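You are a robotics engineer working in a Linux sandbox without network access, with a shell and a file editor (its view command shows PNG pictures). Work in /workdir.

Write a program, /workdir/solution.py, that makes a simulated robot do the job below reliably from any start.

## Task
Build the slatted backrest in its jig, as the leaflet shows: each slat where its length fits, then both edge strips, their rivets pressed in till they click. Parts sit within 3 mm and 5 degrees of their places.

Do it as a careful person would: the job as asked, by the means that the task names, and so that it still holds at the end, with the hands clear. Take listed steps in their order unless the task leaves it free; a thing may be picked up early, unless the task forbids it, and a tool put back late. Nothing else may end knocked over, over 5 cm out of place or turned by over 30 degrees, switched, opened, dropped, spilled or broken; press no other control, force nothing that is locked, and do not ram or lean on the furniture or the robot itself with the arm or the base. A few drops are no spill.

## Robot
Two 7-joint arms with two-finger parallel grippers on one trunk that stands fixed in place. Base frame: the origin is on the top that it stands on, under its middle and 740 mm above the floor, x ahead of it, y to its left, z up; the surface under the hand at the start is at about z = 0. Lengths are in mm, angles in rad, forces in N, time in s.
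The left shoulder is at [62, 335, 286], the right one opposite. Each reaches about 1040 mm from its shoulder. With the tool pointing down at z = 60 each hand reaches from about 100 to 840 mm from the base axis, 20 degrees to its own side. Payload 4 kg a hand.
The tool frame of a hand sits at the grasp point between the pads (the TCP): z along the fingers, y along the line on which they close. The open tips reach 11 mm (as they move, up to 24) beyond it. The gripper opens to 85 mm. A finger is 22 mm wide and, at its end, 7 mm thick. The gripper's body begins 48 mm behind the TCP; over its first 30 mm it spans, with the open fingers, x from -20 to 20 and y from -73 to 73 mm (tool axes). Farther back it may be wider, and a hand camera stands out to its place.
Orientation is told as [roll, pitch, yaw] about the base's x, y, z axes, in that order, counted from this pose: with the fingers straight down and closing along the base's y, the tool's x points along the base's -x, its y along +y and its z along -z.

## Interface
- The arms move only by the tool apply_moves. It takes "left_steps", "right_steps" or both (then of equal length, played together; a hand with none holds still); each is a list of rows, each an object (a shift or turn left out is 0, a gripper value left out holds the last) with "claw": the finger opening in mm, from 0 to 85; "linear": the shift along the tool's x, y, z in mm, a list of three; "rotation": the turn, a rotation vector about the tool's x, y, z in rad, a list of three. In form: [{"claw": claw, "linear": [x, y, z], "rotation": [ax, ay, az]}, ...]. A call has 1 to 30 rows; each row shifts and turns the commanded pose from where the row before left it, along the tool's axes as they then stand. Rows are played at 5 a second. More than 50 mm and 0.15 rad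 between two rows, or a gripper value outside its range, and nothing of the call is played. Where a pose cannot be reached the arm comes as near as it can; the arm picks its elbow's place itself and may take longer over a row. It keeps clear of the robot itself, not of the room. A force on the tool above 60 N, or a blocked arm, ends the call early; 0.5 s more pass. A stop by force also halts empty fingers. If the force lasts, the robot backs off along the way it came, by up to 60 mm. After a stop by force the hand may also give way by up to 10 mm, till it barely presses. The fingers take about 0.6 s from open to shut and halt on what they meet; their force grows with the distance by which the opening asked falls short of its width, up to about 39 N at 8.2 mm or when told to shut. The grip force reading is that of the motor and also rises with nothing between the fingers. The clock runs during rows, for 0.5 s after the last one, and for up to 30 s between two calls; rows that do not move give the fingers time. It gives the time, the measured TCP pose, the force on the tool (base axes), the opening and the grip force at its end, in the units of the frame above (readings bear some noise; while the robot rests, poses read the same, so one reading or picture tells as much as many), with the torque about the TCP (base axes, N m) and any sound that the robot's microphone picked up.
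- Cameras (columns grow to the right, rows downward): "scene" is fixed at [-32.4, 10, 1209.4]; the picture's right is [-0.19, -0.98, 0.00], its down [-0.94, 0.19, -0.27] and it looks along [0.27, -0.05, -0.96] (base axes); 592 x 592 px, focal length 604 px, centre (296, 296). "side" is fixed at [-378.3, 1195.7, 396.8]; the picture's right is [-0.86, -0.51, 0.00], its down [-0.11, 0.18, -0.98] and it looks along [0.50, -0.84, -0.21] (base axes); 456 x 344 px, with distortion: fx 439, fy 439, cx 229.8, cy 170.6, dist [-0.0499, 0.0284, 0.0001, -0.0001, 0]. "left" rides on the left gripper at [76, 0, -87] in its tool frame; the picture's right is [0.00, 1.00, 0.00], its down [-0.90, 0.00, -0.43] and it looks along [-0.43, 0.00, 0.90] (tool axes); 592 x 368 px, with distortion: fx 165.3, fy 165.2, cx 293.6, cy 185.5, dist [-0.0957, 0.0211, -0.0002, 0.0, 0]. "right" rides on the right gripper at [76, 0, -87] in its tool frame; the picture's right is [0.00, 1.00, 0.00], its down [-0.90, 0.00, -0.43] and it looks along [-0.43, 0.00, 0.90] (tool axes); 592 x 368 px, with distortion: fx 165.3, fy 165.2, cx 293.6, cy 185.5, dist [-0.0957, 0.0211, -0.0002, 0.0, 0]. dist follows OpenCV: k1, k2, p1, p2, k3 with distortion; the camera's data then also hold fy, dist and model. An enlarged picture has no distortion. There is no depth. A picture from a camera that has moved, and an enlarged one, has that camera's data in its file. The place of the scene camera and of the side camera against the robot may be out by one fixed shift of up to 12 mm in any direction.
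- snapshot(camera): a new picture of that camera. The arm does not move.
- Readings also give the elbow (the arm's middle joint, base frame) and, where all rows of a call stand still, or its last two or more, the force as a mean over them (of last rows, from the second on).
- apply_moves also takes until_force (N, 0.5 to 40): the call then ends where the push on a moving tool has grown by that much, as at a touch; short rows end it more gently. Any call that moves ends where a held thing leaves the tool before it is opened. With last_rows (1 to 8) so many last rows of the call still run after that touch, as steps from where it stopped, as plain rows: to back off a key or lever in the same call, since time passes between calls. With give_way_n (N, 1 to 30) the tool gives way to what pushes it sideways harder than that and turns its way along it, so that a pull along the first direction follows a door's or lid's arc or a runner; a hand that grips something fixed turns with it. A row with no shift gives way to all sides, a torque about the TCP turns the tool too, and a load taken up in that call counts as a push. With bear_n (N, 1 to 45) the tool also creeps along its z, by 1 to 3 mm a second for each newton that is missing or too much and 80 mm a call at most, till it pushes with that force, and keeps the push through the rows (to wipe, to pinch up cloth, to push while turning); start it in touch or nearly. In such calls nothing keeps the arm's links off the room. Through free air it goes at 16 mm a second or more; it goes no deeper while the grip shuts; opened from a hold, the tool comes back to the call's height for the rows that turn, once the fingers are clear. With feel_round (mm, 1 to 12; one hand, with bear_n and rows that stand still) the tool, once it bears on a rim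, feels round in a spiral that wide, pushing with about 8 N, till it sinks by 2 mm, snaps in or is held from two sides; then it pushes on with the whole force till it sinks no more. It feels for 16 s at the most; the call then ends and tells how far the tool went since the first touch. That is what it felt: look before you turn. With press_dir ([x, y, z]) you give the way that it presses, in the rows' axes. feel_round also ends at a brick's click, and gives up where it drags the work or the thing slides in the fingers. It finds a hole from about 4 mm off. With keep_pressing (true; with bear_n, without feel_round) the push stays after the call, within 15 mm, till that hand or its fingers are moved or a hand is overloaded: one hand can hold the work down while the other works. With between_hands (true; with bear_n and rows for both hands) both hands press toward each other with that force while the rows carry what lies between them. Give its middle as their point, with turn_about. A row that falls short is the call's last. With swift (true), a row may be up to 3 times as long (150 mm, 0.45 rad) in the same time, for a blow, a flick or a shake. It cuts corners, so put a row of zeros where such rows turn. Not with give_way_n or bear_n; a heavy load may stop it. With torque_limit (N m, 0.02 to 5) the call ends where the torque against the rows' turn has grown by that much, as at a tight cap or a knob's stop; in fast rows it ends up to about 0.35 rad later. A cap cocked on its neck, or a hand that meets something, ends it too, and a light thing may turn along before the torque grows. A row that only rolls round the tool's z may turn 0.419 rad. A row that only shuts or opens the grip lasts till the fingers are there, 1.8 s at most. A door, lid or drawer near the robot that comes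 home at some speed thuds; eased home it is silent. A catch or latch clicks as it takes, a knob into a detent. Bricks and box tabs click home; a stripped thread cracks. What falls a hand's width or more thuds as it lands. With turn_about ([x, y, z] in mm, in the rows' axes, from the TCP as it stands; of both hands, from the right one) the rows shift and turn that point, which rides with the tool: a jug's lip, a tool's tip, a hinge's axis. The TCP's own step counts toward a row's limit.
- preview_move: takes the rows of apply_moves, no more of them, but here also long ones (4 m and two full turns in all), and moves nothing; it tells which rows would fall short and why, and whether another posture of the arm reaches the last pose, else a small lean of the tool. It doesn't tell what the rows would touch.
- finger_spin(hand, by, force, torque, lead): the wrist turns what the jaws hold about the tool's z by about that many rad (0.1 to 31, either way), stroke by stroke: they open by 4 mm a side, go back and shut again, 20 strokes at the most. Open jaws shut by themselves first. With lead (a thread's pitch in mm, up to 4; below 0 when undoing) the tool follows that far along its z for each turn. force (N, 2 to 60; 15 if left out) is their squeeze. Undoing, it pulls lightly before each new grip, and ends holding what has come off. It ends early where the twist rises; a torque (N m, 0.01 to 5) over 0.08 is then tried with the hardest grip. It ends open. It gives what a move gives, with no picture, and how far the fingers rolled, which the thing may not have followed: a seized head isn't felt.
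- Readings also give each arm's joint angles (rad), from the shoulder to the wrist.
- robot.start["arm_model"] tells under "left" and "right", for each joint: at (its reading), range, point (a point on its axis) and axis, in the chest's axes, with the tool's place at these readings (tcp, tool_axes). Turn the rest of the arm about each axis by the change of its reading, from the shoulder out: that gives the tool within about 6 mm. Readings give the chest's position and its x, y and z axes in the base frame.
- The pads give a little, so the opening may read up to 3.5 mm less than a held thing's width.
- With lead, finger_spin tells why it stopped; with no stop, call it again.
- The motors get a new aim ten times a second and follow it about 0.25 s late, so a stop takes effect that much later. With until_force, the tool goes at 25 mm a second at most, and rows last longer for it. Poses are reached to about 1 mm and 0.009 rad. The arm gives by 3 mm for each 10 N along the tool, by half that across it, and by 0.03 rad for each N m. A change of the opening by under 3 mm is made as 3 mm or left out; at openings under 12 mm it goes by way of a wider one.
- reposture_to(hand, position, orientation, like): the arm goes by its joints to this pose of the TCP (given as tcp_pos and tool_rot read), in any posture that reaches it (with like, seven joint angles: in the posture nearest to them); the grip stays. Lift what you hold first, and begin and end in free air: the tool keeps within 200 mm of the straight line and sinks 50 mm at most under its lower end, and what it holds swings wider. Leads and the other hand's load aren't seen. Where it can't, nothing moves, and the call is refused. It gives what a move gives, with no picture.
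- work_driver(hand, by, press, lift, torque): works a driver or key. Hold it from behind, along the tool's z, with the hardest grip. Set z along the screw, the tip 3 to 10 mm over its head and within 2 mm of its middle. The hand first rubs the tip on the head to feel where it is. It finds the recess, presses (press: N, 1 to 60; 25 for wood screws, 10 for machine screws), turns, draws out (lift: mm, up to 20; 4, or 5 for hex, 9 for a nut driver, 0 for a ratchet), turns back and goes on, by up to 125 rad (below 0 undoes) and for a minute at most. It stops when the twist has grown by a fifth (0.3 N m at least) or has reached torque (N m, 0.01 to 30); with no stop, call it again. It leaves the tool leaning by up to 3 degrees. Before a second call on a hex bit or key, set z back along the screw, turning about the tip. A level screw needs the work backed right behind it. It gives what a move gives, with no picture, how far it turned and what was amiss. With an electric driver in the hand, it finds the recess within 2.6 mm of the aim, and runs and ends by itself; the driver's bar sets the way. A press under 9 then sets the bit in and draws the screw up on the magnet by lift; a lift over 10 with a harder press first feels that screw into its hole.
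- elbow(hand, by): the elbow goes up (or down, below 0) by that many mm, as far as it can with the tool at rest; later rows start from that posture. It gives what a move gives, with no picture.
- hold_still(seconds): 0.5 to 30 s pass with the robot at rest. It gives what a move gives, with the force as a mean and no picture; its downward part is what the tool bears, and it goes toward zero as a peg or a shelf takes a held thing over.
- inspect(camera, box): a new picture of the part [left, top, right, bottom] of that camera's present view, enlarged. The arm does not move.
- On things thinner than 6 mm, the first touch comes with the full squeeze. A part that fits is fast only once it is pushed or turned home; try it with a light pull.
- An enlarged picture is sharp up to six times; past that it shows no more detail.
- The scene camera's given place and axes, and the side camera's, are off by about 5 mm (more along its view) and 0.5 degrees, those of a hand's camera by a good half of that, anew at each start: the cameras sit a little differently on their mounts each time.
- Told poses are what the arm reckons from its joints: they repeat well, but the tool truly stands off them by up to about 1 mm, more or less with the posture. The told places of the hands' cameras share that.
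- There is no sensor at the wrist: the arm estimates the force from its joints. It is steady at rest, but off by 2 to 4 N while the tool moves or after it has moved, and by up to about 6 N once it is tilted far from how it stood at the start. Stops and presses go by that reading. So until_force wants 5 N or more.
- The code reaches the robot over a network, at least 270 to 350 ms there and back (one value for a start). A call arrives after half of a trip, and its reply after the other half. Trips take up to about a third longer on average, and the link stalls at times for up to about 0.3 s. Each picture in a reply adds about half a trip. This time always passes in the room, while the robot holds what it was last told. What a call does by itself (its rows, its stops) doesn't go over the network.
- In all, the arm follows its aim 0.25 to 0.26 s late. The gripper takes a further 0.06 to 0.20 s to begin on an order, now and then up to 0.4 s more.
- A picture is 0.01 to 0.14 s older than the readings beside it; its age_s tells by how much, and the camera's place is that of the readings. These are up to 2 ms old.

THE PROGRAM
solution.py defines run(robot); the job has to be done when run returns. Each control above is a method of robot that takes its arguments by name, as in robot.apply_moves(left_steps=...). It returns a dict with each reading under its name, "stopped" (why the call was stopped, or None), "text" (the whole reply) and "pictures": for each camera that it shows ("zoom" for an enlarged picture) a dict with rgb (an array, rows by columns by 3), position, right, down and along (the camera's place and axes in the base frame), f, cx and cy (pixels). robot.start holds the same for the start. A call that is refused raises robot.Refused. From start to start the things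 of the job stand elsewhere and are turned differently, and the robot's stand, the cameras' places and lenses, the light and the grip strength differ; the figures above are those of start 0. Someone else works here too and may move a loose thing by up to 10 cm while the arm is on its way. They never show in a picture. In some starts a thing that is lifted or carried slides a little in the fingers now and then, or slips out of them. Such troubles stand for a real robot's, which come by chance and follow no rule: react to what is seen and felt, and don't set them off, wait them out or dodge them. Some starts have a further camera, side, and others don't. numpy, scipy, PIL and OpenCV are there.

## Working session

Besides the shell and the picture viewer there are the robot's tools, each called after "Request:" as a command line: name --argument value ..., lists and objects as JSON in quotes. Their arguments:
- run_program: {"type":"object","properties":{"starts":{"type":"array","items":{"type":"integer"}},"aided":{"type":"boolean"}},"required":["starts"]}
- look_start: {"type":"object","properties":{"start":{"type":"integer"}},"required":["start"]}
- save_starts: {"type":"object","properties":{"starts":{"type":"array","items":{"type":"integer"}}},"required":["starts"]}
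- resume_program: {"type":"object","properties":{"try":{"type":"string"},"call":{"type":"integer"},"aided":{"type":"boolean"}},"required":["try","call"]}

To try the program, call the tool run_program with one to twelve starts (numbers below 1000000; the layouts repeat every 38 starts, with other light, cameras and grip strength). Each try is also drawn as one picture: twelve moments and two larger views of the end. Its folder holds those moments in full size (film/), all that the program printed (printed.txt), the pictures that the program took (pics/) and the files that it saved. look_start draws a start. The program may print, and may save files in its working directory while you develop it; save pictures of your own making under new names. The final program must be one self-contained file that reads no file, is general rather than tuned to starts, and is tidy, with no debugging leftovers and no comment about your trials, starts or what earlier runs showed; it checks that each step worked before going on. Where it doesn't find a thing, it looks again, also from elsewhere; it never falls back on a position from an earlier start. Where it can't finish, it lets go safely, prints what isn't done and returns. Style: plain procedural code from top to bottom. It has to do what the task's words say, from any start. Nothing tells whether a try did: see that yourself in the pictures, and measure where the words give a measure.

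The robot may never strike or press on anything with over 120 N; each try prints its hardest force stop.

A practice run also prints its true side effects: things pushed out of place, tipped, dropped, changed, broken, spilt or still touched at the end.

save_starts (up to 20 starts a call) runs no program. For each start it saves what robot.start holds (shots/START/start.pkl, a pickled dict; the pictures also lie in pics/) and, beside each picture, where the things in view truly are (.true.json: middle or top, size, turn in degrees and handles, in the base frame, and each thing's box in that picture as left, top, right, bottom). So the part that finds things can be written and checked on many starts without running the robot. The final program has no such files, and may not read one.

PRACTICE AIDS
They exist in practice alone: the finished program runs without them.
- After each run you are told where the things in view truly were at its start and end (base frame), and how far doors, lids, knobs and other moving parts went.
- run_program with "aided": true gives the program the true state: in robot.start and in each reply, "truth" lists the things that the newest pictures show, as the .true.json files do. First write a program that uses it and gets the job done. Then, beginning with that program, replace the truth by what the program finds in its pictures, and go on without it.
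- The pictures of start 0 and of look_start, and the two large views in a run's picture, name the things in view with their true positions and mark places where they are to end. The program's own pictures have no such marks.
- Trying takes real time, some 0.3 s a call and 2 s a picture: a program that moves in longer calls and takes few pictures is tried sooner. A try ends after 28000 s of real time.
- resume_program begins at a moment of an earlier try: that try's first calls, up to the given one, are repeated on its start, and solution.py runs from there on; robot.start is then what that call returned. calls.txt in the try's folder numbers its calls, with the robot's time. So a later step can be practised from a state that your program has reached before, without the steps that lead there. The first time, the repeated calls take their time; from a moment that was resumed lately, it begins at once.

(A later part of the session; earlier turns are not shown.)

Request:
run_program --starts '[240,241,242,243,244,245,246,247,248,249,250,251]'

```text
start 240: the program ran to its end; ended at 1138 s after 628 calls; force stops 0; side effects: none; picture: runs/061_start240/film.png
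truly, at the start (base frame, mm): back slat middle [335.0, 117.0, 14.0], turned -1.0 degrees; back slat middle [358.0, 161.0, 14.0], turned -1.0 degrees; back slat middle [369.0, 205.0, 14.0], turned -2.0 degrees; back slat middle [233.0, 260.0, 14.0], turned -4.0 degrees; back slat middle [378.0, -402.0, 14.0], turned -3.0 degrees; back slat middle [456.0, -449.0, 14.0], turned 0.0 degrees; back slat middle [431.0, -496.0, 14.0], turned -3.0 degrees; edge strip middle [245.0, 337.0, 4.0], turned 86.0 degrees; edge strip middle [166.0, -556.0, 4.0], turned 77.0 degrees; push rivet middle [367.0, -305.0, 10.0], turned -87.0 degrees; push rivet middle [446.0, -309.0, 8.0], turned -92.0 degrees; push rivet middle [396.0, -590.0, 8.0], turned 18.0 degrees; push rivet middle [478.0, -346.0, 8.0], turned -125.0 degrees; leaflet middle [658.0, -206.0, 133.0], turned -93.0 degrees; backrest frame middle [361.0, -115.0, 19.0], turned -90.0 degrees
truly, at the end (base frame, mm): back slat middle [362.0, -116.0, 30.0], turned 90.0 degrees; back slat middle [278.0, -116.0, 30.0], turned -90.0 degrees; back slat middle [418.0, -116.0, 30.0], turned -90.0 degrees; back slat middle [334.0, -116.0, 30.0], turned -90.0 degrees; back slat middle [446.0, -116.0, 30.0], turned -90.0 degrees; back slat middle [306.0, -115.0, 30.0], turned 90.0 degrees; back slat middle [390.0, -116.0, 30.0], turned -90.0 degrees; edge strip middle [362.0, 9.0, 28.0], turned -100.0 degrees; edge strip middle [362.0, -241.0, 28.0], turned 100.0 degrees; push rivet middle [251.0, -260.0, 28.0], turned 62.0 degrees; push rivet middle [473.0, -10.0, 28.0], turned -64.0 degrees; push rivet middle [251.0, 28.0, 28.0], turned -126.0 degrees; push rivet middle [473.0, -222.0, 28.0], turned 33.0 degrees; arm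 pad middle [326.0, 420.0, 14.0], turned -90.0 degrees; cross screwdriver middle [500.0, 527.0, 101.0], turned -90.0 degrees; electric cross screwdriver middle [500.0, 612.0, 159.0], turned -90.0 degrees
truly, parts that move: way bar (green end pushed in: it drives in; red: o slides from -5 (shut) to 5 (open) mm: 5 at the start, 5 to 5 on the way, 5 at the end
The backrest is built.
events  clicks 4 1381 s real 82 cpu

start 241: the program ran to its end; ended at 1222 s after 670 calls; force stops 0; side effects: none; picture: runs/061_start241/film.png
truly, at the start (base frame, mm): back slat middle [291.0, 116.0, 14.0], turned 4.0 degrees; back slat middle [356.0, 160.0, 14.0], turned 0.0 degrees; back slat middle [348.0, 208.0, 14.0], turned -3.0 degrees; back slat middle [406.0, 256.0, 14.0], turned 2.0 degrees; back slat middle [289.0, -400.0, 14.0], turned 177.0 degrees; back slat middle [384.0, -447.0, 14.0], turned -2.0 degrees; back slat middle [309.0, -496.0, 14.0], turned 3.0 degrees; edge strip middle [300.0, 327.0, 4.0], turned -93.0 degrees; edge strip middle [341.0, -540.0, 4.0], turned -90.0 degrees; push rivet middle [194.0, -235.0, 12.0], turned 179.0 degrees; push rivet middle [315.0, -653.0, 8.0], turned 146.0 degrees; push rivet middle [305.0, -580.0, 8.0], turned -15.0 degrees; push rivet middle [449.0, -392.0, 8.0], turned -91.0 degrees; backrest frame middle [361.0, -115.0, 19.0], turned -90.0 degrees; leaflet middle [664.0, -75.0, 133.0], turned -88.0 degrees
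truly, at the end (base frame, mm): back slat middle [362.0, -115.0, 30.0], turned -90.0 degrees; back slat middle [278.0, -116.0, 30.0], turned -90.0 degrees; back slat middle [418.0, -116.0, 30.0], turned -90.0 degrees; back slat middle [334.0, -116.0, 30.0], turned -90.0 degrees; back slat middle [446.0, -116.0, 30.0], turned 90.0 degrees; back slat middle [306.0, -115.0, 30.0], turned -90.0 degrees; back slat middle [390.0, -116.0, 30.0], turned 90.0 degrees; edge strip middle [362.0, 10.0, 28.0], turned 80.0 degrees; edge strip middle [362.0, -241.0, 28.0], turned -80.0 degrees; push rivet middle [251.0, -259.0, 28.0], turned -80.0 degrees; push rivet middle [251.0, 28.0, 28.0], turned 130.0 degrees; push rivet middle [473.0, -9.0, 28.0], turned 69.0 degrees; push rivet middle [473.0, -222.0, 28.0], turned 49.0 degrees; arm pad middle [326.0, 420.0, 14.0], turned -90.0 degrees; cross screwdriver middle [500.0, 528.0, 101.0], turned -90.0 degrees; electric cross screwdriver middle [500.0, 613.0, 159.0], turned -90.0 degrees
truly, parts that move: way bar (green end pushed in: it drives in; red: o slides from -5 (shut) to 5 (open) mm: 5 at the start, 5 to 5 on the way, 5 at the end
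The backrest is built.
events strip 2: does not lie in its seat; rivet 4: does not lie where it was seen clicks 4 1507 s real 77 cpu

start 242: the program ran to its end; ended at 1143 s after 654 calls; force stops 0; side effects: none; picture: runs/061_start242/film.png
truly, at the start (base frame, mm): back slat middle [246.0, 206.0, 14.0], turned 12.0 degrees; back slat middle [461.0, 271.0, 14.0], turned 0.0 degrees; back slat middle [356.0, 310.0, 14.0], turned 0.0 degrees; back slat middle [369.0, 353.0, 14.0], turned 3.0 degrees; back slat middle [362.0, -290.0, 14.0], turned 0.0 degrees; back slat middle [340.0, -341.0, 14.0], turned -6.0 degrees; back slat middle [356.0, -390.0, 14.0], turned 0.0 degrees; edge strip middle [243.0, 408.0, 4.0], turned -94.0 degrees; edge strip middle [336.0, -433.0, 4.0], turned -91.0 degrees; push rivet middle [401.0, -204.0, 10.0], turned -126.0 degrees; push rivet middle [203.0, -159.0, 10.0], turned -165.0 degrees; push rivet middle [398.0, -489.0, 8.0], turned 43.0 degrees; push rivet middle [128.0, -72.0, 8.0], turned -142.0 degrees; leaflet middle [642.0, -50.0, 133.0], turned -85.0 degrees; backrest frame middle [361.0, -15.0, 19.0], turned -90.0 degrees
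truly, at the end (base frame, mm): back slat middle [362.0, -16.0, 30.0], turned 90.0 degrees; back slat middle [278.0, -16.0, 30.0], turned -90.0 degrees; back slat middle [418.0, -16.0, 30.0], turned 90.0 degrees; back slat middle [334.0, -15.0, 30.0], turned 90.0 degrees; back slat middle [446.0, -16.0, 30.0], turned 90.0 degrees; back slat middle [306.0, -16.0, 30.0], turned -90.0 degrees; back slat middle [390.0, -16.0, 30.0], turned 90.0 degrees; edge strip middle [362.0, 110.0, 28.0], turned -100.0 degrees; edge strip middle [362.0, -141.0, 28.0], turned -80.0 degrees; push rivet middle [473.0, -122.0, 28.0], turned 62.0 degrees; push rivet middle [251.0, -159.0, 28.0], turned 136.0 degrees; push rivet middle [251.0, 128.0, 28.0], turned -118.0 degrees; push rivet middle [473.0, 90.0, 28.0], turned -99.0 degrees; arm pad middle [326.0, 520.0, 14.0], turned -90.0 degrees; cross screwdriver middle [500.0, 628.0, 101.0], turned -90.0 degrees; pad plate middle [356.0, 605.0, 6.0], turned -90.0 degrees
The backrest is built.
events strip 1: does not lie in its seat clicks 4 1527 s real 77 cpu

start 243: the program ran to its end; ended at 1058 s after 612 calls; force stops 0; side effects: none; picture: runs/061_start243/film.png
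truly, at the start (base frame, mm): back slat middle [323.0, 107.0, 14.0], turned -2.0 degrees; back slat middle [266.0, 161.0, 14.0], turned -5.0 degrees; back slat middle [288.0, 222.0, 14.0], turned -4.0 degrees; back slat middle [398.0, 291.0, 14.0], turned 1.0 degrees; back slat middle [360.0, -391.0, 14.0], turned 1.0 degrees; back slat middle [356.0, -440.0, 14.0], turned 0.0 degrees; back slat middle [257.0, -603.0, 14.0], turned 16.0 degrees; edge strip middle [450.0, 341.0, 4.0], turned -86.0 degrees; edge strip middle [208.0, -495.0, 4.0], turned 84.0 degrees; push rivet middle [513.0, -345.0, 8.0], turned -19.0 degrees; push rivet middle [181.0, -405.0, 8.0], turned -153.0 degrees; push rivet middle [490.0, -500.0, 8.0], turned -54.0 degrees; push rivet middle [437.0, -494.0, 8.0], turned 29.0 degrees; backrest frame middle [361.0, -115.0, 19.0], turned -90.0 degrees; leaflet middle [642.0, -137.0, 133.0], turned -91.0 degrees
truly, at the end (base frame, mm): back slat middle [362.0, -116.0, 30.0], turned 90.0 degrees; back slat middle [278.0, -116.0, 30.0], turned -90.0 degrees; back slat middle [418.0, -115.0, 30.0], turned -90.0 degrees; back slat middle [334.0, -116.0, 30.0], turned -90.0 degrees; back slat middle [446.0, -115.0, 30.0], turned 90.0 degrees; back slat middle [306.0, -115.0, 30.0], turned 90.0 degrees; back slat middle [390.0, -115.0, 30.0], turned 90.0 degrees; edge strip middle [361.0, 9.0, 28.0], turned -100.0 degrees; edge strip middle [362.0, -241.0, 28.0], turned 100.0 degrees; push rivet middle [473.0, -222.0, 28.0], turned 67.0 degrees; push rivet middle [251.0, -260.0, 28.0], turned 124.0 degrees; push rivet middle [250.0, 28.0, 28.0], turned -155.0 degrees; push rivet middle [472.0, -9.0, 28.0], turned -99.0 degrees; arm pad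 middle [326.0, 420.0, 14.0], turned -90.0 degrees; cross screwdriver middle [500.0, 527.0, 101.0], turned -90.0 degrees; electric cross screwdriver middle [500.0, 612.0, 159.0], turned -90.0 degrees
truly, parts that move: way bar (green end pushed in: it drives in; red: o slides from -5 (shut) to 5 (open) mm: 5 at the start, 5 to 5 on the way, 5 at the end
The backrest is built.
events  clicks 4 1337 s real 71 cpu

start 244: the program ran to its end; ended at 1168 s after 624 calls; force stops 0; side effects: none; picture: runs/061_start244/film.png
truly, at the start (base frame, mm): back slat middle [367.0, 208.0, 14.0], turned 1.0 degrees; back slat middle [356.0, 260.0, 14.0], turned 0.0 degrees; back slat middle [286.0, 307.0, 14.0], turned 1.0 degrees; back slat middle [126.0, 78.0, 14.0], turned -99.0 degrees; back slat middle [370.0, -289.0, 14.0], turned 3.0 degrees; back slat middle [371.0, -333.0, 14.0], turned 1.0 degrees; back slat middle [346.0, -380.0, 14.0], turned 0.0 degrees; edge strip middle [279.0, 405.0, 4.0], turned 67.0 degrees; edge strip middle [331.0, -444.0, 4.0], turned -87.0 degrees; push rivet middle [147.0, -170.0, 8.0], turned -154.0 degrees; push rivet middle [93.0, -98.0, 8.0], turned -18.0 degrees; push rivet middle [254.0, -204.0, 10.0], turned -100.0 degrees; push rivet middle [171.0, -397.0, 8.0], turned -133.0 degrees; leaflet middle [641.0, 22.0, 133.0], turned -85.0 degrees; backrest frame middle [361.0, -15.0, 19.0], turned -90.0 degrees
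truly, at the end (base frame, mm): back slat middle [362.0, -16.0, 30.0], turned 90.0 degrees; back slat middle [278.0, -15.0, 30.0], turned -90.0 degrees; back slat middle [418.0, -15.0, 30.0], turned 90.0 degrees; back slat middle [334.0, -16.0, 30.0], turned -90.0 degrees; back slat middle [446.0, -16.0, 30.0], turned 90.0 degrees; back slat middle [306.0, -16.0, 30.0], turned 90.0 degrees; back slat middle [390.0, -15.0, 30.0], turned -90.0 degrees; edge strip middle [362.0, 109.0, 28.0], turned 80.0 degrees; edge strip middle [361.0, -141.0, 28.0], turned -80.0 degrees; push rivet middle [473.0, 90.0, 28.0], turned -84.0 degrees; push rivet middle [251.0, 129.0, 28.0], turned -170.0 degrees; push rivet middle [472.0, -122.0, 28.0], turned -33.0 degrees; push rivet middle [250.0, -159.0, 28.0], turned 175.0 degrees; arm pad middle [326.0, 520.0, 14.0], turned -90.0 degrees; cross screwdriver middle [500.0, 627.0, 101.0], turned -90.0 degrees; pad plate middle [356.0, 605.0, 6.0], turned -90.0 degrees
The backrest is built.
events strip 2: does not lie in its seat clicks 4 1404 s real 85 cpu

start 245: the program ran to its end; ended at 1139 s after 655 calls; force stops 0; side effects: none; picture: runs/061_start245/film.png
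truly, at the start (base frame, mm): back slat middle [353.0, 196.0, 14.0], turned 0.0 degrees; back slat middle [316.0, 259.0, 14.0], turned 1.0 degrees; back slat middle [338.0, 300.0, 14.0], turned -1.0 degrees; back slat middle [339.0, 353.0, 14.0], turned 1.0 degrees; back slat middle [358.0, -291.0, 14.0], turned 0.0 degrees; back slat middle [337.0, -336.0, 14.0], turned 3.0 degrees; back slat middle [402.0, -398.0, 14.0], turned 0.0 degrees; edge strip middle [396.0, 425.0, 4.0], turned -85.0 degrees; edge strip middle [350.0, -483.0, 4.0], turned -104.0 degrees; push rivet middle [511.0, -268.0, 8.0], turned -94.0 degrees; push rivet middle [161.0, -69.0, 8.0], turned -178.0 degrees; push rivet middle [206.0, -155.0, 10.0], turned 168.0 degrees; push rivet middle [207.0, -14.0, 11.0], turned -172.0 degrees; backrest frame middle [361.0, -15.0, 19.0], turned -90.0 degrees; leaflet middle [634.0, -21.0, 133.0], turned -90.0 degrees; arm pad middle [326.0, 520.0, 14.0], turned -90.0 degrees
truly, at the end (base frame, mm): back slat middle [362.0, -15.0, 30.0], turned 90.0 degrees; back slat middle [278.0, -16.0, 30.0], turned 90.0 degrees; back slat middle [417.0, -15.0, 30.0], turned -90.0 degrees; back slat middle [334.0, -15.0, 30.0], turned 90.0 degrees; back slat middle [445.0, -15.0, 30.0], turned -90.0 degrees; back slat middle [306.0, -15.0, 30.0], turned 90.0 degrees; back slat middle [390.0, -15.0, 30.0], turned 90.0 degrees; edge strip middle [361.0, 110.0, 28.0], turned -100.0 degrees; edge strip middle [362.0, -140.0, 28.0], turned -80.0 degrees; push rivet middle [473.0, -121.0, 28.0], turned -2.0 degrees; push rivet middle [250.0, 128.0, 28.0], turned -24.0 degrees; push rivet middle [472.0, 91.0, 28.0], turned -98.0 degrees; push rivet middle [251.0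, -159.0, 28.0], turned -84.0 degrees; arm pad middle [326.0, 520.0, 14.0], turned -90.0 degrees; cross screwdriver middle [500.0, 627.0, 101.0], turned -90.0 degrees; pad plate middle [356.0, 605.0, 6.0], turned -90.0 degrees
The backrest is built.
events rivet 1: does not lie where it was seen; rivet 1: does not lie where it was seen; rivet 1: the rivet does not stand in its; rivet 2: slipped clicks 4 1422 s real 85 cpu

start 246: the program ran to its end; ended at 1181 s after 657 calls; force stops 0; side effects: none; picture: runs/061_start246/film.png
truly, at the start (base frame, mm): back slat middle [299.0, 214.0, 14.0], turned 3.0 degrees; back slat middle [356.0, 260.0, 14.0], turned 0.0 degrees; back slat middle [268.0, 423.0, 14.0], turned 179.0 degrees; back slat middle [312.0, 375.0, 14.0], turned 4.0 degrees; back slat middle [359.0, -288.0, 14.0], turned -5.0 degrees; back slat middle [392.0, -337.0, 14.0], turned -1.0 degrees; back slat middle [284.0, -381.0, 14.0], turned -178.0 degrees; edge strip middle [387.0, 316.0, 4.0], turned -89.0 degrees; edge strip middle [379.0, -493.0, 4.0], turned 69.0 degrees; push rivet middle [182.0, 6.0, 8.0], turned 156.0 degrees; push rivet middle [155.0, -82.0, 8.0], turned 98.0 degrees; push rivet middle [187.0, -147.0, 8.0], turned 174.0 degrees; push rivet middle [217.0, -228.0, 6.0], turned 107.0 degrees; leaflet middle [654.0, 66.0, 133.0], turned -85.0 degrees; backrest frame middle [361.0, -15.0, 19.0], turned -90.0 degrees
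truly, at the end (base frame, mm): back slat middle [362.0, -15.0, 30.0], turned 90.0 degrees; back slat middle [278.0, -14.0, 30.0], turned -90.0 degrees; back slat middle [418.0, -14.0, 30.0], turned 90.0 degrees; back slat middle [334.0, -15.0, 30.0], turned 90.0 degrees; back slat middle [446.0, -15.0, 30.0], turned -90.0 degrees; back slat middle [306.0, -15.0, 30.0], turned -90.0 degrees; back slat middle [390.0, -14.0, 30.0], turned -90.0 degrees; edge strip middle [362.0, 110.0, 28.0], turned -100.0 degrees; edge strip middle [362.0, -140.0, 28.0], turned 100.0 degrees; push rivet middle [251.0, -158.0, 28.0], turned 124.0 degrees; push rivet middle [251.0, 129.0, 28.0], turned 169.0 degrees; push rivet middle [473.0, 91.0, 28.0], turned -105.0 degrees; push rivet middle [473.0, -121.0, 28.0], turned 58.0 degrees; arm pad middle [326.0, 520.0, 14.0], turned -90.0 degrees; cross screwdriver middle [500.0, 627.0, 101.0], turned -90.0 degrees; pad plate middle [356.0, 605.0, 6.0], turned -90.0 degrees
The backrest is built.
events rivet 3: the rivet's tip does not find t clicks 4 1461 s real 82 cpu

start 247: the program ran to its end; ended at 1425 s after 774 calls; force stops 0; side effects: none; picture: runs/061_start247/film.png
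truly, at the start (base frame, mm): back slat middle [379.0, 214.0, 14.0], turned 0.0 degrees; back slat middle [234.0, 258.0, 14.0], turned 1.0 degrees; back slat middle [416.0, 332.0, 14.0], turned -1.0 degrees; back slat middle [306.0, 382.0, 14.0], turned -1.0 degrees; back slat middle [356.0, -290.0, 14.0], turned 0.0 degrees; back slat middle [342.0, -337.0, 14.0], turned 3.0 degrees; back slat middle [359.0, -391.0, 14.0], turned 0.0 degrees; edge strip middle [404.0, 429.0, 4.0], turned 93.0 degrees; edge strip middle [341.0, -440.0, 4.0], turned -90.0 degrees; push rivet middle [487.0, -230.0, 8.0], turned -11.0 degrees; push rivet middle [441.0, -231.0, 8.0], turned 15.0 degrees; push rivet middle [343.0, -505.0, 8.0], turned -175.0 degrees; push rivet middle [187.0, -236.0, 8.0], turned -158.0 degrees; leaflet middle [628.0, -128.0, 133.0], turned -95.0 degrees; backrest frame middle [361.0, -15.0, 19.0], turned -90.0 degrees
truly, at the end (base frame, mm): back slat middle [362.0, -16.0, 30.0], turned 90.0 degrees; back slat middle [278.0, -15.0, 30.0], turned 90.0 degrees; back slat middle [418.0, -16.0, 30.0], turned -90.0 degrees; back slat middle [334.0, -16.0, 30.0], turned -90.0 degrees; back slat middle [446.0, -16.0, 30.0], turned 90.0 degrees; back slat middle [306.0, -16.0, 30.0], turned 90.0 degrees; back slat middle [390.0, -16.0, 30.0], turned 90.0 degrees; edge strip middle [362.0, 109.0, 28.0], turned 80.0 degrees; edge strip middle [362.0, -141.0, 28.0], turned -80.0 degrees; push rivet middle [473.0, 90.0, 28.0], turned -153.0 degrees; push rivet middle [473.0, -122.0, 28.0], turned 140.0 degrees; push rivet middle [251.0, 128.0, 28.0], turned -144.0 degrees; push rivet middle [251.0, -159.0, 28.0], turned 155.0 degrees; arm pad middle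 [326.0, 520.0, 14.0], turned -90.0 degrees; cross screwdriver middle [500.0, 627.0, 101.0], turned -90.0 degrees; pad plate middle [356.0, 605.0, 6.0], turned -90.0 degrees
The backrest is built.
events slat 4: slipped; strip 2: does not lie in its seat; rivet 1: does not lie where it was seen; rivet 1: does not lie where it was seen; rivet 1: does not lie where it was seen; rivet 1: slipped; rivet 1: does not lie where it was seen; rivet 1: slipped clicks 4 1643 s real 122 cpu

start 248: the program ran to its end; ended at 1394 s after 711 calls; force stops 0; side effects: none; picture: runs/061_start248/film.png
truly, at the start (base frame, mm): back slat middle [251.0, 220.0, 14.0], turned 3.0 degrees; back slat middle [298.0, 269.0, 14.0], turned 0.0 degrees; back slat middle [367.0, 308.0, 14.0], turned 0.0 degrees; back slat middle [436.0, 349.0, 14.0], turned 0.0 degrees; back slat middle [356.0, -290.0, 14.0], turned 0.0 degrees; back slat middle [278.0, -337.0, 14.0], turned -5.0 degrees; back slat middle [356.0, -390.0, 14.0], turned 0.0 degrees; edge strip middle [317.0, 443.0, 4.0], turned -96.0 degrees; edge strip middle [335.0, -490.0, 4.0], turned -116.0 degrees; push rivet middle [166.0, -83.0, 8.0], turned 179.0 degrees; push rivet middle [495.0, -268.0, 8.0], turned 17.0 degrees; push rivet middle [144.0, -265.0, 8.0], turned -142.0 degrees; push rivet middle [169.0, -209.0, 8.0], turned -71.0 degrees; backrest frame middle [361.0, -15.0, 19.0], turned -90.0 degrees; leaflet middle [634.0, 110.0, 133.0], turned -88.0 degrees
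truly, at the end (base frame, mm): back slat middle [362.0, -15.0, 30.0], turned 90.0 degrees; back slat middle [278.0, -15.0, 30.0], turned 90.0 degrees; back slat middle [418.0, -15.0, 30.0], turned 90.0 degrees; back slat middle [334.0, -16.0, 30.0], turned 90.0 degrees; back slat middle [446.0, -16.0, 30.0], turned 90.0 degrees; back slat middle [306.0, -15.0, 30.0], turned 90.0 degrees; back slat middle [390.0, -15.0, 30.0], turned -90.0 degrees; edge strip middle [362.0, 110.0, 28.0], turned 80.0 degrees; edge strip middle [362.0, -140.0, 28.0], turned -80.0 degrees; push rivet middle [251.0, 129.0, 28.0], turned -43.0 degrees; push rivet middle [473.0, 91.0, 28.0], turned -84.0 degrees; push rivet middle [251.0, -159.0, 28.0], turned 125.0 degrees; push rivet middle [473.0, -121.0, 28.0], turned -22.0 degrees; arm pad middle [326.0, 520.0, 14.0], turned -90.0 degrees; cross screwdriver middle [500.0, 627.0, 101.0], turned -90.0 degrees; pad plate middle [356.0, 605.0, 6.0], turned -90.0 degrees
The backrest is built.
events slat 5: does not lie where it was seen; rivet 3: does not lie where it was seen; rivet 3: does not lie where it was seen; rivet 3: does not lie where it was seen clicks 4 1689 s real 104 cpu

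start 249: the program ran to its end; ended at 1109 s after 650 calls; force stops 0; side effects: none; picture: runs/061_start249/film.png
truly, at the start (base frame, mm): back slat middle [246.0, 153.0, 14.0], turned 1.0 degrees; back slat middle [298.0, 214.0, 14.0], turned 0.0 degrees; back slat middle [265.0, 252.0, 14.0], turned 0.0 degrees; back slat middle [310.0, 315.0, 14.0], turned -5.0 degrees; back slat middle [295.0, -333.0, 14.0], turned -1.0 degrees; back slat middle [257.0, -385.0, 14.0], turned 0.0 degrees; back slat middle [306.0, -456.0, 14.0], turned 2.0 degrees; edge strip middle [238.0, 378.0, 4.0], turned -85.0 degrees; edge strip middle [272.0, -579.0, 4.0], turned 121.0 degrees; push rivet middle [108.0, -197.0, 8.0], turned -53.0 degrees; push rivet middle [29.0, -176.0, 8.0], turned -86.0 degrees; push rivet middle [381.0, -268.0, 8.0], turned -38.0 degrees; push rivet middle [141.0, -267.0, 8.0], turned -98.0 degrees; leaflet middle [603.0, -138.0, 133.0], turned -91.0 degrees; backrest frame middle [311.0, -65.0, 19.0], turned -90.0 degrees
truly, at the end (base frame, mm): back slat middle [312.0, -65.0, 30.0], turned 90.0 degrees; back slat middle [227.0, -65.0, 30.0], turned 90.0 degrees; back slat middle [368.0, -66.0, 30.0], turned 90.0 degrees; back slat middle [283.0, -65.0, 30.0], turned -90.0 degrees; back slat middle [396.0, -65.0, 30.0], turned -90.0 degrees; back slat middle [256.0, -65.0, 30.0], turned 90.0 degrees; back slat middle [340.0, -65.0, 30.0], turned 90.0 degrees; edge strip middle [312.0, 60.0, 28.0], turned -100.0 degrees; edge strip middle [311.0, -190.0, 28.0], turned 99.0 degrees; push rivet middle [423.0, 41.0, 28.0], turned 53.0 degrees; push rivet middle [201.0, 79.0, 28.0], turned -148.0 degrees; push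 rivet middle [422.0, -172.0, 28.0], turned -56.0 degrees; push rivet middle [200.0, -209.0, 28.0], turned 96.0 degrees; cross screwdriver middle [450.0, 577.0, 101.0], turned -90.0 degrees; arm pad middle [276.0, 470.0, 14.0], turned -90.0 degrees; arm column middle [316.0, 635.0, 42.0], turned -90.0 degrees
The backrest is built.
events rivet 1: the rivet does not stand in its clicks 4 1320 s real 88 cpu

start 250: the program ran to its end; ended at 1271 s after 697 calls; force stops 0; side effects: none; picture: runs/061_start250/film.png
truly, at the start (base frame, mm): back slat middle [303.0, 214.0, 14.0], turned -6.0 degrees; back slat middle [277.0, 268.0, 14.0], turned 0.0 degrees; back slat middle [405.0, 317.0, 14.0], turned 1.0 degrees; back slat middle [389.0, 367.0, 14.0], turned 3.0 degrees; back slat middle [356.0, -290.0, 14.0], turned 0.0 degrees; back slat middle [427.0, -327.0, 14.0], turned -1.0 degrees; back slat middle [350.0, -405.0, 14.0], turned -1.0 degrees; edge strip middle [254.0, 439.0, 4.0], turned -93.0 degrees; edge strip middle [376.0, -486.0, 4.0], turned 80.0 degrees; push rivet middle [156.0, 34.0, 8.0], turned -103.0 degrees; push rivet middle [86.0, -73.0, 8.0], turned 132.0 degrees; push rivet middle [335.0, -215.0, 8.0], turned -110.0 degrees; push rivet middle [445.0, -206.0, 10.0], turned -104.0 degrees; backrest frame middle [361.0, -15.0, 19.0], turned -90.0 degrees; leaflet middle [658.0, -34.0, 133.0], turned -90.0 degrees
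truly, at the end (base frame, mm): back slat middle [362.0, -15.0, 30.0], turned -90.0 degrees; back slat middle [278.0, -16.0, 30.0], turned -90.0 degrees; back slat middle [418.0, -16.0, 30.0], turned 90.0 degrees; back slat middle [334.0, -16.0, 30.0], turned 90.0 degrees; back slat middle [446.0, -15.0, 30.0], turned -90.0 degrees; back slat middle [306.0, -15.0, 30.0], turned -90.0 degrees; back slat middle [390.0, -16.0, 30.0], turned -90.0 degrees; edge strip middle [362.0, 109.0, 28.0], turned -100.0 degrees; edge strip middle [362.0, -141.0, 28.0], turned 100.0 degrees; push rivet middle [251.0, -159.0, 28.0], turned -152.0 degrees; push rivet middle [473.0, 91.0, 28.0], turned -69.0 degrees; push rivet middle [251.0, 128.0, 28.0], turned 171.0 degrees; push rivet middle [473.0, -122.0, 28.0], turned 56.0 degrees; arm pad middle [326.0, 520.0, 14.0], turned -90.0 degrees; cross screwdriver middle [500.0, 628.0, 101.0], turned -90.0 degrees; pad plate middle [356.0, 605.0, 6.0], turned -90.0 degrees
truly, parts that move: way bar (green end pushed in: it drives in; red: o slides from -5 (shut) to 5 (open) mm: 5 at the start, 5 to 5 on the way, 5 at the end
The backrest is built.
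events strip 2: does not lie in its seat; rivet 2: slipped clicks 4 1464 s real 93 cpu

start 251: the program ran to its end; ended at 1404 s after 773 calls; force stops 0; side effects: none; picture: runs/061_start251/film.png
truly, at the start (base frame, mm): back slat middle [285.0, 214.0, 14.0], turned 4.0 degrees; back slat middle [409.0, 270.0, 14.0], turned 1.0 degrees; back slat middle [301.0, 329.0, 14.0], turned 7.0 degrees; back slat middle [382.0, 398.0, 14.0], turned 5.0 degrees; back slat middle [356.0, -290.0, 14.0], turned 0.0 degrees; back slat middle [281.0, -331.0, 14.0], turned -2.0 degrees; back slat middle [260.0, -391.0, 14.0], turned -178.0 degrees; edge strip middle [307.0, 453.0, 4.0], turned -92.0 degrees; edge strip middle [341.0, -435.0, 4.0], turned -89.0 degrees; push rivet middle [316.0, -217.0, 8.0], turned -87.0 degrees; push rivet middle [210.0, -519.0, 8.0], turned -24.0 degrees; push rivet middle [181.0, -250.0, 8.0], turned -53.0 degrees; push rivet middle [160.0, -178.0, 8.0], turned -105.0 degrees; leaflet middle [641.0, 13.0, 133.0], turned -85.0 degrees; backrest frame middle [361.0, -15.0, 19.0], turned -90.0 degrees
truly, at the end (base frame, mm): back slat middle [362.0, -15.0, 30.0], turned 90.0 degrees; back slat middle [278.0, -16.0, 30.0], turned -90.0 degrees; back slat middle [418.0, -15.0, 30.0], turned 90.0 degrees; back slat middle [334.0, -15.0, 30.0], turned 90.0 degrees; back slat middle [446.0, -15.0, 30.0], turned 90.0 degrees; back slat middle [306.0, -16.0, 30.0], turned 90.0 degrees; back slat middle [390.0, -15.0, 30.0], turned -90.0 degrees; edge strip middle [362.0, 110.0, 28.0], turned -100.0 degrees; edge strip middle [361.0, -141.0, 28.0], turned -80.0 degrees; push rivet middle [473.0, 91.0,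 28.0], turned 136.0 degrees; push rivet middle [251.0, 129.0, 28.0], turned -125.0 degrees; push rivet middle [473.0, -122.0, 28.0], turned -54.0 degrees; push rivet middle [250.0, -159.0, 28.0], turned 125.0 degrees; arm pad middle [326.0, 520.0, 14.0], turned -90.0 degrees; cross screwdriver middle [500.0, 627.0, 101.0], turned -90.0 degrees; pad plate middle [356.0, 605.0, 6.0], turned -90.0 degrees
truly, parts that move: way bar (green end pushed in: it drives in; red: o slides from -5 (shut) to 5 (open) mm: 5 at the start, 5 to 5 on the way, 5 at the end
The backrest is built.
events slat 2: slipped; slat 3: slipped; slat 6: slipped; rivet 1: slipped; rivet 1: the rivet does not stand in its; rivet 4: does not lie where it was seen; rivet 4: does not lie where it was seen clicks 4 1748 s real 126 cpu
```

```bash
cd /workdir; F='^   frame\|^ look\|^   reply\|^  plan\|^  part\|^   closed'; grep -v "$F" runs/061_start246/log.txt | grep -B42 -A8 "^!!!! rivet 3" | awk '!/^    fit rivet/ || ($NF+0)>0.9' | cut -c1-170 | tail -32; for s in 245 249 251; do echo --- $s; grep -v "$F" runs/061_start$s/log.txt | grep -B6 -A3 "^!!!! rivet . the rivet does not stand" | cut -c1-170; done; echo; grep -h -c "^   touch" runs/061_*/log.txt | tr '\n' ' '
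```

```text
    fit rivet pics [143] [ 251.93 -157.96   36.15  -67.82   87.83  -67.82] moved [ 1.56 -0.4  -0.11 -2.01 -0.82  0.01] 1.00/1.00
== rivet 3 pic 144 call 496 t 861.1
examined rivet [434.28 263.65   8.3   89.82  17.25  -0.16] 0.98/1.00 cpu 1.1
    fit rivet pics [146] [436.59 263.66   9.09  89.78  17.34  -0.18] moved [-0.21 -2.31  0.75 -0.04  0.08 -0.  ] 0.99/1.00
took rivet right cost 1.1/1.3 [434.24 250.92  26.14  89.82 -40.75 180.  ] open 14.9+11 width 14.3 42.9 t 894.4
    fit rivet pics [147] [473.29  89.61  60.57  40.74  86.76 100.89] moved [ 0.1  -0.44  1.52  3.18  0.53  0.01] 0.96/1.00
    fit rivet pics [147] [473.59  89.07  60.87  48.42  86.63 108.97] moved [ -0.73  -0.44   2.02   3.24 -13.32  -0.38] 0.96/1.00
    fit strip pics [147] [361.77 110.03  24.14  -9.47  -0.03  -0.02] moved [ 0.32 -0.21 -0.    0.22 -0.03 -0.02] 0.89/0.81
   big turn 3.2 [473.71  78.68  83.8  -62.27  31.41 176.28]
    fit rivet pics [148] [466.1   89.33  63.25 118.38  80.07 178.6 ] moved [ 0.24 -0.1  -1.16  0.2   9.94  0.02] 0.95/1.00
    fit strip pics [148] [361.68 110.06  24.14  -9.31  -0.02  -0.03] moved [ 0.22 -0.2  -0.    0.38 -0.02 -0.03] 0.93/0.88
   big turn 9.9 [472.52  81.37  79.9  -62.26  21.52 176.46]
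   touch False [473.4  82.   71.4] [0.1 0.  5.5]
!!!! rivet 3 the rivet's tip does not find the strip pic 149 t 914.3
set down right cost 3.3/3.3 [315.   210.    25.49 120.   -45.84 180.  ] open 0.0+0 [306.55 225.69   8.04 123.47  22.73   0.73] cpu 1.6 t 937.6
== rivet 3 pic 149 call 528 t 937.6
examined rivet [305.39 223.18   8.3  117.18  17.38  -1.43] 0.99/1.00 cpu 1.2
    fit rivet pics [151] [307.11 222.97   9.02 116.86  17.32  -1.53] moved [-1.15 -1.45  0.36 -0.31 -0.05  0.  ] 0.99/1.00
took rivet right cost 0.7/3.6 [312.26 209.79  24.23 117.18 -48.62 180.  ] open 14.9+11 width 14.3 42.7 t 962.6
   refused reposture_to it found no way there; nothing moved
    fit rivet pics [152] [472.41  88.76  60.07  -1.66  86.31  87.97] moved [0.26 0.3  2.35 3.69 0.15 0.  ] 1.00/1.00
--- 245
    fit strip pics [125] [ 361.36 -138.68   23.93    9.64    0.02   -0.02] moved [-0.29  0.98 -0.    0.04  0.02 -0.02] 0.69/1.00
   touch True [ 473.1 -133.3   59.1] [ 1.4  4.5 -1. ]
   touch False [ 473.  -134.6   57.4] [1.3 2.3 2.2]
    fit rivet pics [126] [ 472.71 -121.24   36.74   76.94   89.1    76.94] moved [ 0.65  0.33 -0.14  0.88 -0.2  -0.  ] 0.76/1.00
    fit rivet pics [126] [ 472.65 -121.6    38.58   13.75   87.95   13.75] moved [ 1.81 -0.03 -0.2   0.49 -1.99 -0.01] 0.24/1.00
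    fit rivet pics [126] [ 472.31 -121.73   43.25  -22.74   87.81  -22.74] moved [ 0.15 -0.16 -0.53 -0.85 -2.02  0.01] 0.08/1.00
!!!! rivet 1 the rivet does not stand in its hole pic 127 t 663.8
== rivet 1 pic 127 call 407 t 663.8
examined rivet [ 472.31 -120.96   36.78 -120.77   88.4  -120.77] 0.99/1.00 cpu 1.2
== rivet 2 pic 129 call 412 t 674.3
--- 249
    fit rivet pics [131] [ 416.19 -176.01   55.05  108.62   61.73 -176.88] moved [-0.54 -0.29  0.59 -0.9  -0.4   0.  ] 0.70/1.00
    fit strip pics [131] [ 310.81 -189.54   23.66    9.62    0.      0.02] moved [ 0.55 -1.09  0.   -0.06  0.    0.02] 0.75/1.00
   touch False [ 425.5 -184.1   57.8] [-0.7 -1.6  5.2]
    fit rivet pics [132] [ 421.56 -171.48   36.17   84.77   87.44   84.77] moved [ 0.99 -0.35 -0.    2.55 -0.23 -0.01] 0.71/1.00
    fit rivet pics [132] [ 421.48 -170.96   39.8   162.82   88.73  162.82] moved [ 0.35  0.17 -0.09  0.37  1.21  0.  ] 0.56/1.00
    fit rivet pics [132] [ 421.73 -171.24   42.75   67.98   87.42   67.98] moved [ 0.4  -0.1   0.16  2.4  -0.97 -0.02] 0.52/1.00
!!!! rivet 1 the rivet does not stand in its hole pic 133 t 651.1
== rivet 1 pic 133 call 402 t 651.1
examined rivet [ 422.25 -171.82   35.8   -85.65   87.14  -85.65] 0.99/1.00 cpu 1.1
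== rivet 2 pic 135 call 406 t 657.4
--- 251
    fit rivet pics [164] [ 466.47 -126.89   55.08  119.16   67.79  178.71] moved [-0.03 -0.22  0.68 -0.89 -6.26  0.05] 0.57/1.00
    fit strip pics [164] [ 361.16 -140.15   24.14    9.67   -0.03    0.01] moved [-0.48  0.12  0.    0.05 -0.03  0.01] 0.66/1.00
   touch False [ 477.9 -131.5   57.9] [-0.2 -4.3 -0.1]
    fit rivet pics [165] [ 472.88 -122.01   37.1   109.23   89.38  109.23] moved [ 0.6  -0.49  0.03  0.58  0.2   0.  ] 0.77/1.00
    fit rivet pics [165] [ 472.76 -121.71   39.89  -64.59   85.9   -64.59] moved [ 0.81 -0.2  -0.09 -3.7  -1.76  0.06] 0.61/1.00
    fit rivet pics [165] [ 472.91 -121.86   43.09  126.32   87.4   126.32] moved [ 0.6  -0.35  0.06  2.1   1.54  0.03] 0.48/1.00
!!!! rivet 1 the rivet does not stand in its hole pic 166 t 986.4
== rivet 1 pic 166 call 564 t 986.4
examined rivet [ 472.9  -121.74   36.33  -66.96   86.79  -66.96] 0.99/1.00 cpu 1.0
== rivet 2 pic 168 call 568 t 992.3

21 25 22 23 21 23 23 21 22 21 21 21 
```

```bash
cd /workdir; python dev/build.py; python dev/unused.py; cat src/c_vision.py
```

```text
2140 lines
unused global run
121
# ------------------------------------------------------------------------------------- pictures

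def told_pose(shot):
    told = pose(shot["position"])
    told[:3, :3] = Rotation.from_matrix(np.c_[shot["right"], shot["down"], shot["along"]]).as_matrix()
    return told


def view_of(picture):
    """The pose that takes base coordinates to camera coordinates."""
    return inv(picture.told @ job.mount[picture.hand])


def pixels(picture, points):
    """Picture places of points in camera coordinates."""
    return picture.centre + picture.f * points[..., :2] / np.maximum(points[..., 2:], 1.0)


def project(picture, points):
    return pixels(picture, apply(view_of(picture), points))


def ground_points(picture, places, z):
    """Where the rays through picture places come down to the height z."""
    camera = inv(view_of(picture))
    rays = np.c_[(np.atleast_2d(places) - picture.centre) / picture.f, np.ones(np.size(places) // 2)] @ camera[:3, :3].T
    return camera[:3, 3] + rays * ((z - camera[2, 3]) / np.minimum(rays[:, 2], -0.05))[:, None]


def sample(image, places, smooth=True):
    """Image values at an array of picture places; 0 outside the image."""
    grid = np.clip(places, -9999, 9999).astype(np.float32)
    return cv2.remap(image, grid[..., 0], grid[..., 1], cv2.INTER_LINEAR if smooth else cv2.INTER_NEAREST)


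def fill(mask, corners, value=1):
    hull = cv2.convexHull(np.round(8 * np.clip(corners, -9999, 9999)).astype(np.int32))
    return cv2.fillConvexPoly(mask, hull, value, shift=3)


def silhouette(picture, pieces, where, grow=0):
    mask = np.zeros(picture.rgb.shape[:2], np.uint8)
    view = view_of(picture) @ where
    for piece in pieces:
        points = apply(view, piece)
        if points[:, 2].min() > 1:
            fill(mask, pixels(picture, points))
    return cv2.dilate(mask, disc(grow))


def disc(radius):
    size = 2 * int(round(radius)) + 1
    return cv2.getStructuringElement(cv2.MORPH_ELLIPSE, (size, size))


def tones(rgb):
    """Per pixel: lack of green, warmth and brightness, as logarithms."""
    red, green, blue = np.moveaxis(np.log(cv2.GaussianBlur(rgb, (0, 0), 1.0) + 2), -1, 0)
    return np.dstack([red + blue - 2 * green, red - blue, green])


def table_tone(rgb):
    """The commonest greenish tone of a wide picture."""
    values = tones(rgb).reshape(-1, 3)
    values = values[(values[:, 2] > 3.7) & (values[:, 2] < 5.45)]
    values = values[values[:, 0] < np.percentile(values[:, 0], 15) + 0.1]
    return np.median(values, 0)


def colour_maps(rgb, table):
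    """How much each pixel looks like each kind of thing (0 to 1). A strip is blue, but in glare only just."""
    grey, warm, light = np.moveaxis(tones(rgb) - table.astype(np.float32), -1, 0)

    def above(values, level, width):
        return np.clip(0.5 + (values - level) / width, 0, 1)

    strip, wood = above(-warm, 0.40, 0.2), above(warm, 0.38, 0.2)
    neutral = above(grey, 0.17, 0.12) * (1 - strip) * (1 - wood)
    backdrop = ((neutral < 0.3) & (light > -1.0)).astype(np.float32)
    level = cv2.blur(light * backdrop, (121, 121)) / (cv2.blur(backdrop, (121, 121)) + 0.02)
    bright = above(light - level, -0.28, 0.2)
    dark = np.maximum(neutral * (1 - bright), above(level - light, 1.0, 0.3))
    bare = above(-abs(grey), -0.13, 0.06) * above(-abs(warm), -0.22, 0.1)
    return {"table": bare * (1 - dark), "wood": wood * (1 - dark), "blue": strip * (1 - dark),
            "strip": above(-warm, 0.14, 0.2), "grey": neutral, "slat": neutral * bright, "dark": dark}


def develop(hand, shot, tool, opening):
    """Turn a picture of the robot's into one with camera pose, colour maps and the mask of what is in view."""
    picture = SimpleNamespace(hand=hand, rgb=np.asarray(shot["rgb"], np.float32), told=told_pose(shot), tool=tool,
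                              f=shot["f"], centre=np.array([shot["cx"], shot["cy"]]) - 0.5, opening=opening)
    if hand not in job.table_tone:
        job.table_tone[hand] = table_tone(picture.rgb)
    picture.colours = colour_maps(picture.rgb, job.table_tone[hand])
    margin = picture.f * (0.004 if hand in job.calibrated else 0.05)
    picture.open = 1 - silhouette(picture, gripper_pieces(opening), tool, margin + 1)
    picture.open[:4] = picture.open[-4:] = picture.open[:, :4] = picture.open[:, -4:] = 0
    return picture


# ------------------------------------------------------------------------------ fitting outlines

def visible_edges(picture, shape, view, mask):
    """The shape's edge samples that can be seen: points, picture places, outward normals, lip flags."""
    edges = shape.edges
    rays = inv(view)[:3, 3] - edges[:, :3]
    first, second = (edges[:, 6:9] * rays).sum(1) > 0, (edges[:, 9:12] * rays).sum(1) > 0
    lip = edges[:, 12] > 0
    edges = edges[np.where(lip, first, first & ~second if shape is FRAME else first != second)]
    points = apply(view, edges[:, :3])
    places = pixels(picture, points)
    along = pixels(picture, apply(view, edges[:, :3] + 0.1 * edges[:, 3:6])) - places
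    normals = unit(along[:, ::-1] * [1, -1])
    outward = np.where(edges[:, 12:] > 0, edges[:, 9:12], edges[:, 6:9] + edges[:, 9:12])
    outward = pixels(picture, apply(view, edges[:, :3] + 0.1 * outward)) - places
    normals *= np.where((normals * outward).sum(1) < 0, -1, 1)[:, None]
    keep = points[:, 2] > 20
    for strip in same_colour(STRIP, job.placed) if shape is RIVET else ():
        keep &= (abs(apply(inv(view_of(picture) @ strip.pose), points)) > STRIP.points.max(0) + [0, 0, 0.5]).any(1)
    if keep.any():
        keep &= sample(mask, places[None], False)[0] > 0
        if shape.colour in ("slat", "strip") or shape is RIVET:
            own = silhouette(picture, shape.pieces, inv(view_of(picture)) @ view)
            keep &= (sample(own, (places + 2.0 * normals)[None], False)[0] == 0) | (edges[:, 12] > 0)
    return edges[keep, :3], places[keep], normals[keep], edges[keep, 12] > 0


def find_edges(picture, colour, places, normals, lip, reach):
    """How far along its normal each edge lies from its expected place, and whether it is a clear one."""
    steps = np.arange(-np.ceil(reach) - 4, np.ceil(reach) + 4.1, 0.5)
    lines = places[:, None] + steps[None, :, None] * normals[:, None]
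    along = (normals[:, ::-1] * [1, -1])[:, None]
    profile = sum(sample(picture.rgb, lines + k * along) for k in (-1, 0, 1)) / 3
    slope = 2 * ndimage.gaussian_filter1d(profile, 1.6, axis=1, order=1)
    strength = np.where(lip[:, None], -slope.sum(2) / np.sqrt(3), norm(slope, axis=2))
    member = sample(picture.colours[colour], lines)
    leaving = np.where(lip[:, None], 1, np.clip(np.roll(member, 5, 1) - np.roll(member, -5, 1), 0, 1))
    if colour == "dark":
        leaving = np.maximum(leaving, 0.5 * (slope.sum(2) > 0))
    peak = (strength >= np.roll(strength, 1, 1)) & (strength > np.roll(strength, -1, 1)) & (abs(steps) <= reach)
    height, width = picture.open.shape
    peak &= ((lines > 2) & (lines < [width - 3, height - 3])).all(2)
    score = peak * np.sqrt(np.maximum(strength, 0)) * (0.15 + leaving) * np.exp(-0.5 * (steps / reach) ** 2)
    rows, best = np.arange(len(places)), np.clip(score.argmax(1), 1, len(steps) - 2)
    before, top, after = (strength[rows, best + k] for k in (-1, 0, 1))
    offsets = steps[best] + 0.25 * np.clip((before - after) / np.minimum(before - 2 * top + after, -1e-6), -1, 1)
    clear = (score[rows, best] > 0) & (top > 2.0)
    return offsets, clear * (0.25 + 0.75 * leaving[rows, best])


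def fit_outlines(sights, spread, reaches, changes=0.0):
    """Find the small changes that lay outlines on their pictures.

    A sight is (picture, shape, mask, view), where view(changes) takes the shape to the camera.
    spread is each change's expected size, and reaches the search width of each round in mm.
    Gives the changes, the outline's visible points and whether each of them lies on an edge.
    """
    spread = np.asarray(spread, float)
    changes = changes + np.zeros(len(spread))
    for reach_mm in reaches:
        matrix, pull = np.diag(spread ** -2.0), -changes / spread ** 2
        seen, hits = [np.zeros((0, 3))], [np.zeros(0, bool)]
        for picture, shape, mask, view in sights:
            points, places, normals, lip = visible_edges(picture, shape, view(changes), mask)
            if len(points) < 5:
                continue
            scale = picture.f / np.median(apply(view(changes), points)[:, 2])
            reach = max(2.0, reach_mm * scale)
            offsets, trust = find_edges(picture, shape.colour, places, normals, lip, reach)
            if shape is FRAME and reach_mm > 1.3:
                trust[lip] = 0  # Shadows in the pockets look like their lips, so the rim comes first.
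            slopes = np.array([((pixels(picture, apply(view(changes + step), points)) - places) * normals).sum(1)
                               for step in np.diag(spread * 1e-3)]).T / (spread * 1e-3)
            weights = trust / (1 + (offsets / (0.35 * reach)) ** 2) ** 2 / max(1.0, 0.4 * reach) ** 2
            matrix += slopes.T @ (slopes * weights[:, None])
            pull += slopes.T @ (weights * offsets)
            seen.append(points)
            hits.append((trust > 0.4) & (abs(offsets) < max(1.2, 0.5 * scale)))
        changes += np.linalg.solve(matrix, pull)
    return changes, np.vstack(seen), np.concatenate(hits)


def locate(pictures, shape, guess, spread, reach, hidden_by=()):
    """Refine a shape's pose. spread: shifts and turns about its own axes and, for a slat, its stretch.

    A picture from a second place may be a little off against the first.
    The result's share is the part of the outline that lies on edges; ends is the same for a bar's poorer end.
    """
    def view(picture):
        apart = norm(picture.told[:3, 3] - pictures[0].told[:3, 3]) > 5
        return lambda changes: (view_of(picture) @ moved(guess, apart * changes[7:]) @ nudge(changes)
                                @ np.diag([1 + changes[6], 1, 1, 1]))

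    sights = [(picture, shape, uncovered(picture, hidden_by), view(picture)) for picture in pictures]
    reaches = [*np.geomspace(reach, 0.6, 3 + int(2 * np.log(reach / 0.6))), 0.6]
    changes, points, hits = fit_outlines(sights, (*spread, 1e-6)[:7] + (0.3, 0.3, 0.3), reaches)
    end_begins = shape.points[:, 0].max() - np.where(abs(points[:, 1]) < 4, 15, 1.5)
    ends = [side * points[:, 0] > end_begins for side in (-1, 1)]
    ends = [1.0 if shape is RIVET else hits[end].sum() / max(end.sum(), 4) for end in ends]
    return SimpleNamespace(shape=shape, pose=guess @ nudge(changes), stretch=1 + changes[6], hits=hits.sum(),
                           share=hits.sum() / max(len(hits), 20), ends=min(ends), best_end=max(ends))


def locate_near(pictures, shape, guess, spread, hidden_by=()):
    """Locate a shape that may lie some millimetres beside a guess, as when another camera has measured it."""
    fits = []
    for shift in (0 * UP, *ring(2.5, 6), *ring(5, 10)):
        fits.append(locate(pictures, shape, moved(guess, shift), spread, 3, hidden_by))
        if min(fits[-1].share, fits[-1].best_end) > 0.85:
            break
    return max(fits, key=lambda fit: fit.share + 0.5 * fit.best_end)


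def match_ends(pictures, fit, spread, hidden_by=()):
    """A bar's fit with just one end on an edge may be stuck on a shadow; try it further along for a sure one."""
    if fit.ends > 0.5:
        return fit
    others = (locate(pictures, fit.shape, fit.pose @ pose((shift, 0, 0)), spread, 3, hidden_by)
              for shift in (-4, 4, -8, 8))
    return next(filter(is_sure, others), fit)


def same_colour(shape, things):
    return [thing for thing in things if thing.shape.colour == shape.colour]


def uncovered(picture, things):
    """The mask of the pixels that show neither the hand nor one of the things."""
    mask = picture.open
    for thing in things:
        mask = mask & (1 - silhouette(picture, thing.shape.pieces, thing.pose, 1 + picture.f / 150))
    return mask


def photograph(hand, points=None, margin=6):
    """An enlarged picture of some points of the room, or the whole view without distortion."""
    arm, lens = job.arm[hand], job.robot.start["pictures"][hand]
    size = np.array(lens["rgb"].shape[1::-1], float)
    low, high = np.zeros(2), size
    if points is not None:
        rays = apply(inv(arm.tool @ job.camera[hand] @ job.mount[hand]), np.atleast_2d(points))
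        rays = np.clip(rays[:, :2] / np.maximum(rays[:, 2:], 1), -2, 2)
        square = (rays ** 2).sum(1, keepdims=True)
        distortion = 1 + lens["dist"][0] * square + lens["dist"][1] * square ** 2
        places = lens["f"] * rays * distortion + [lens["cx"], lens["cy"]]
        half = size / 2 * np.clip(((np.ptp(places, axis=0) + 2 * margin) / size).max(), 1 / 6, 1)
        centre = np.clip((places.min(0) + places.max(0)) / 2, half, size - half)
        low, high = centre - half, centre + half
    reply = note(job.robot.inspect(camera=hand, box=np.r_[low, high].tolist()))
    return develop(hand, reply["pictures"]["zoom"], arm.tool, arm.opening)
```

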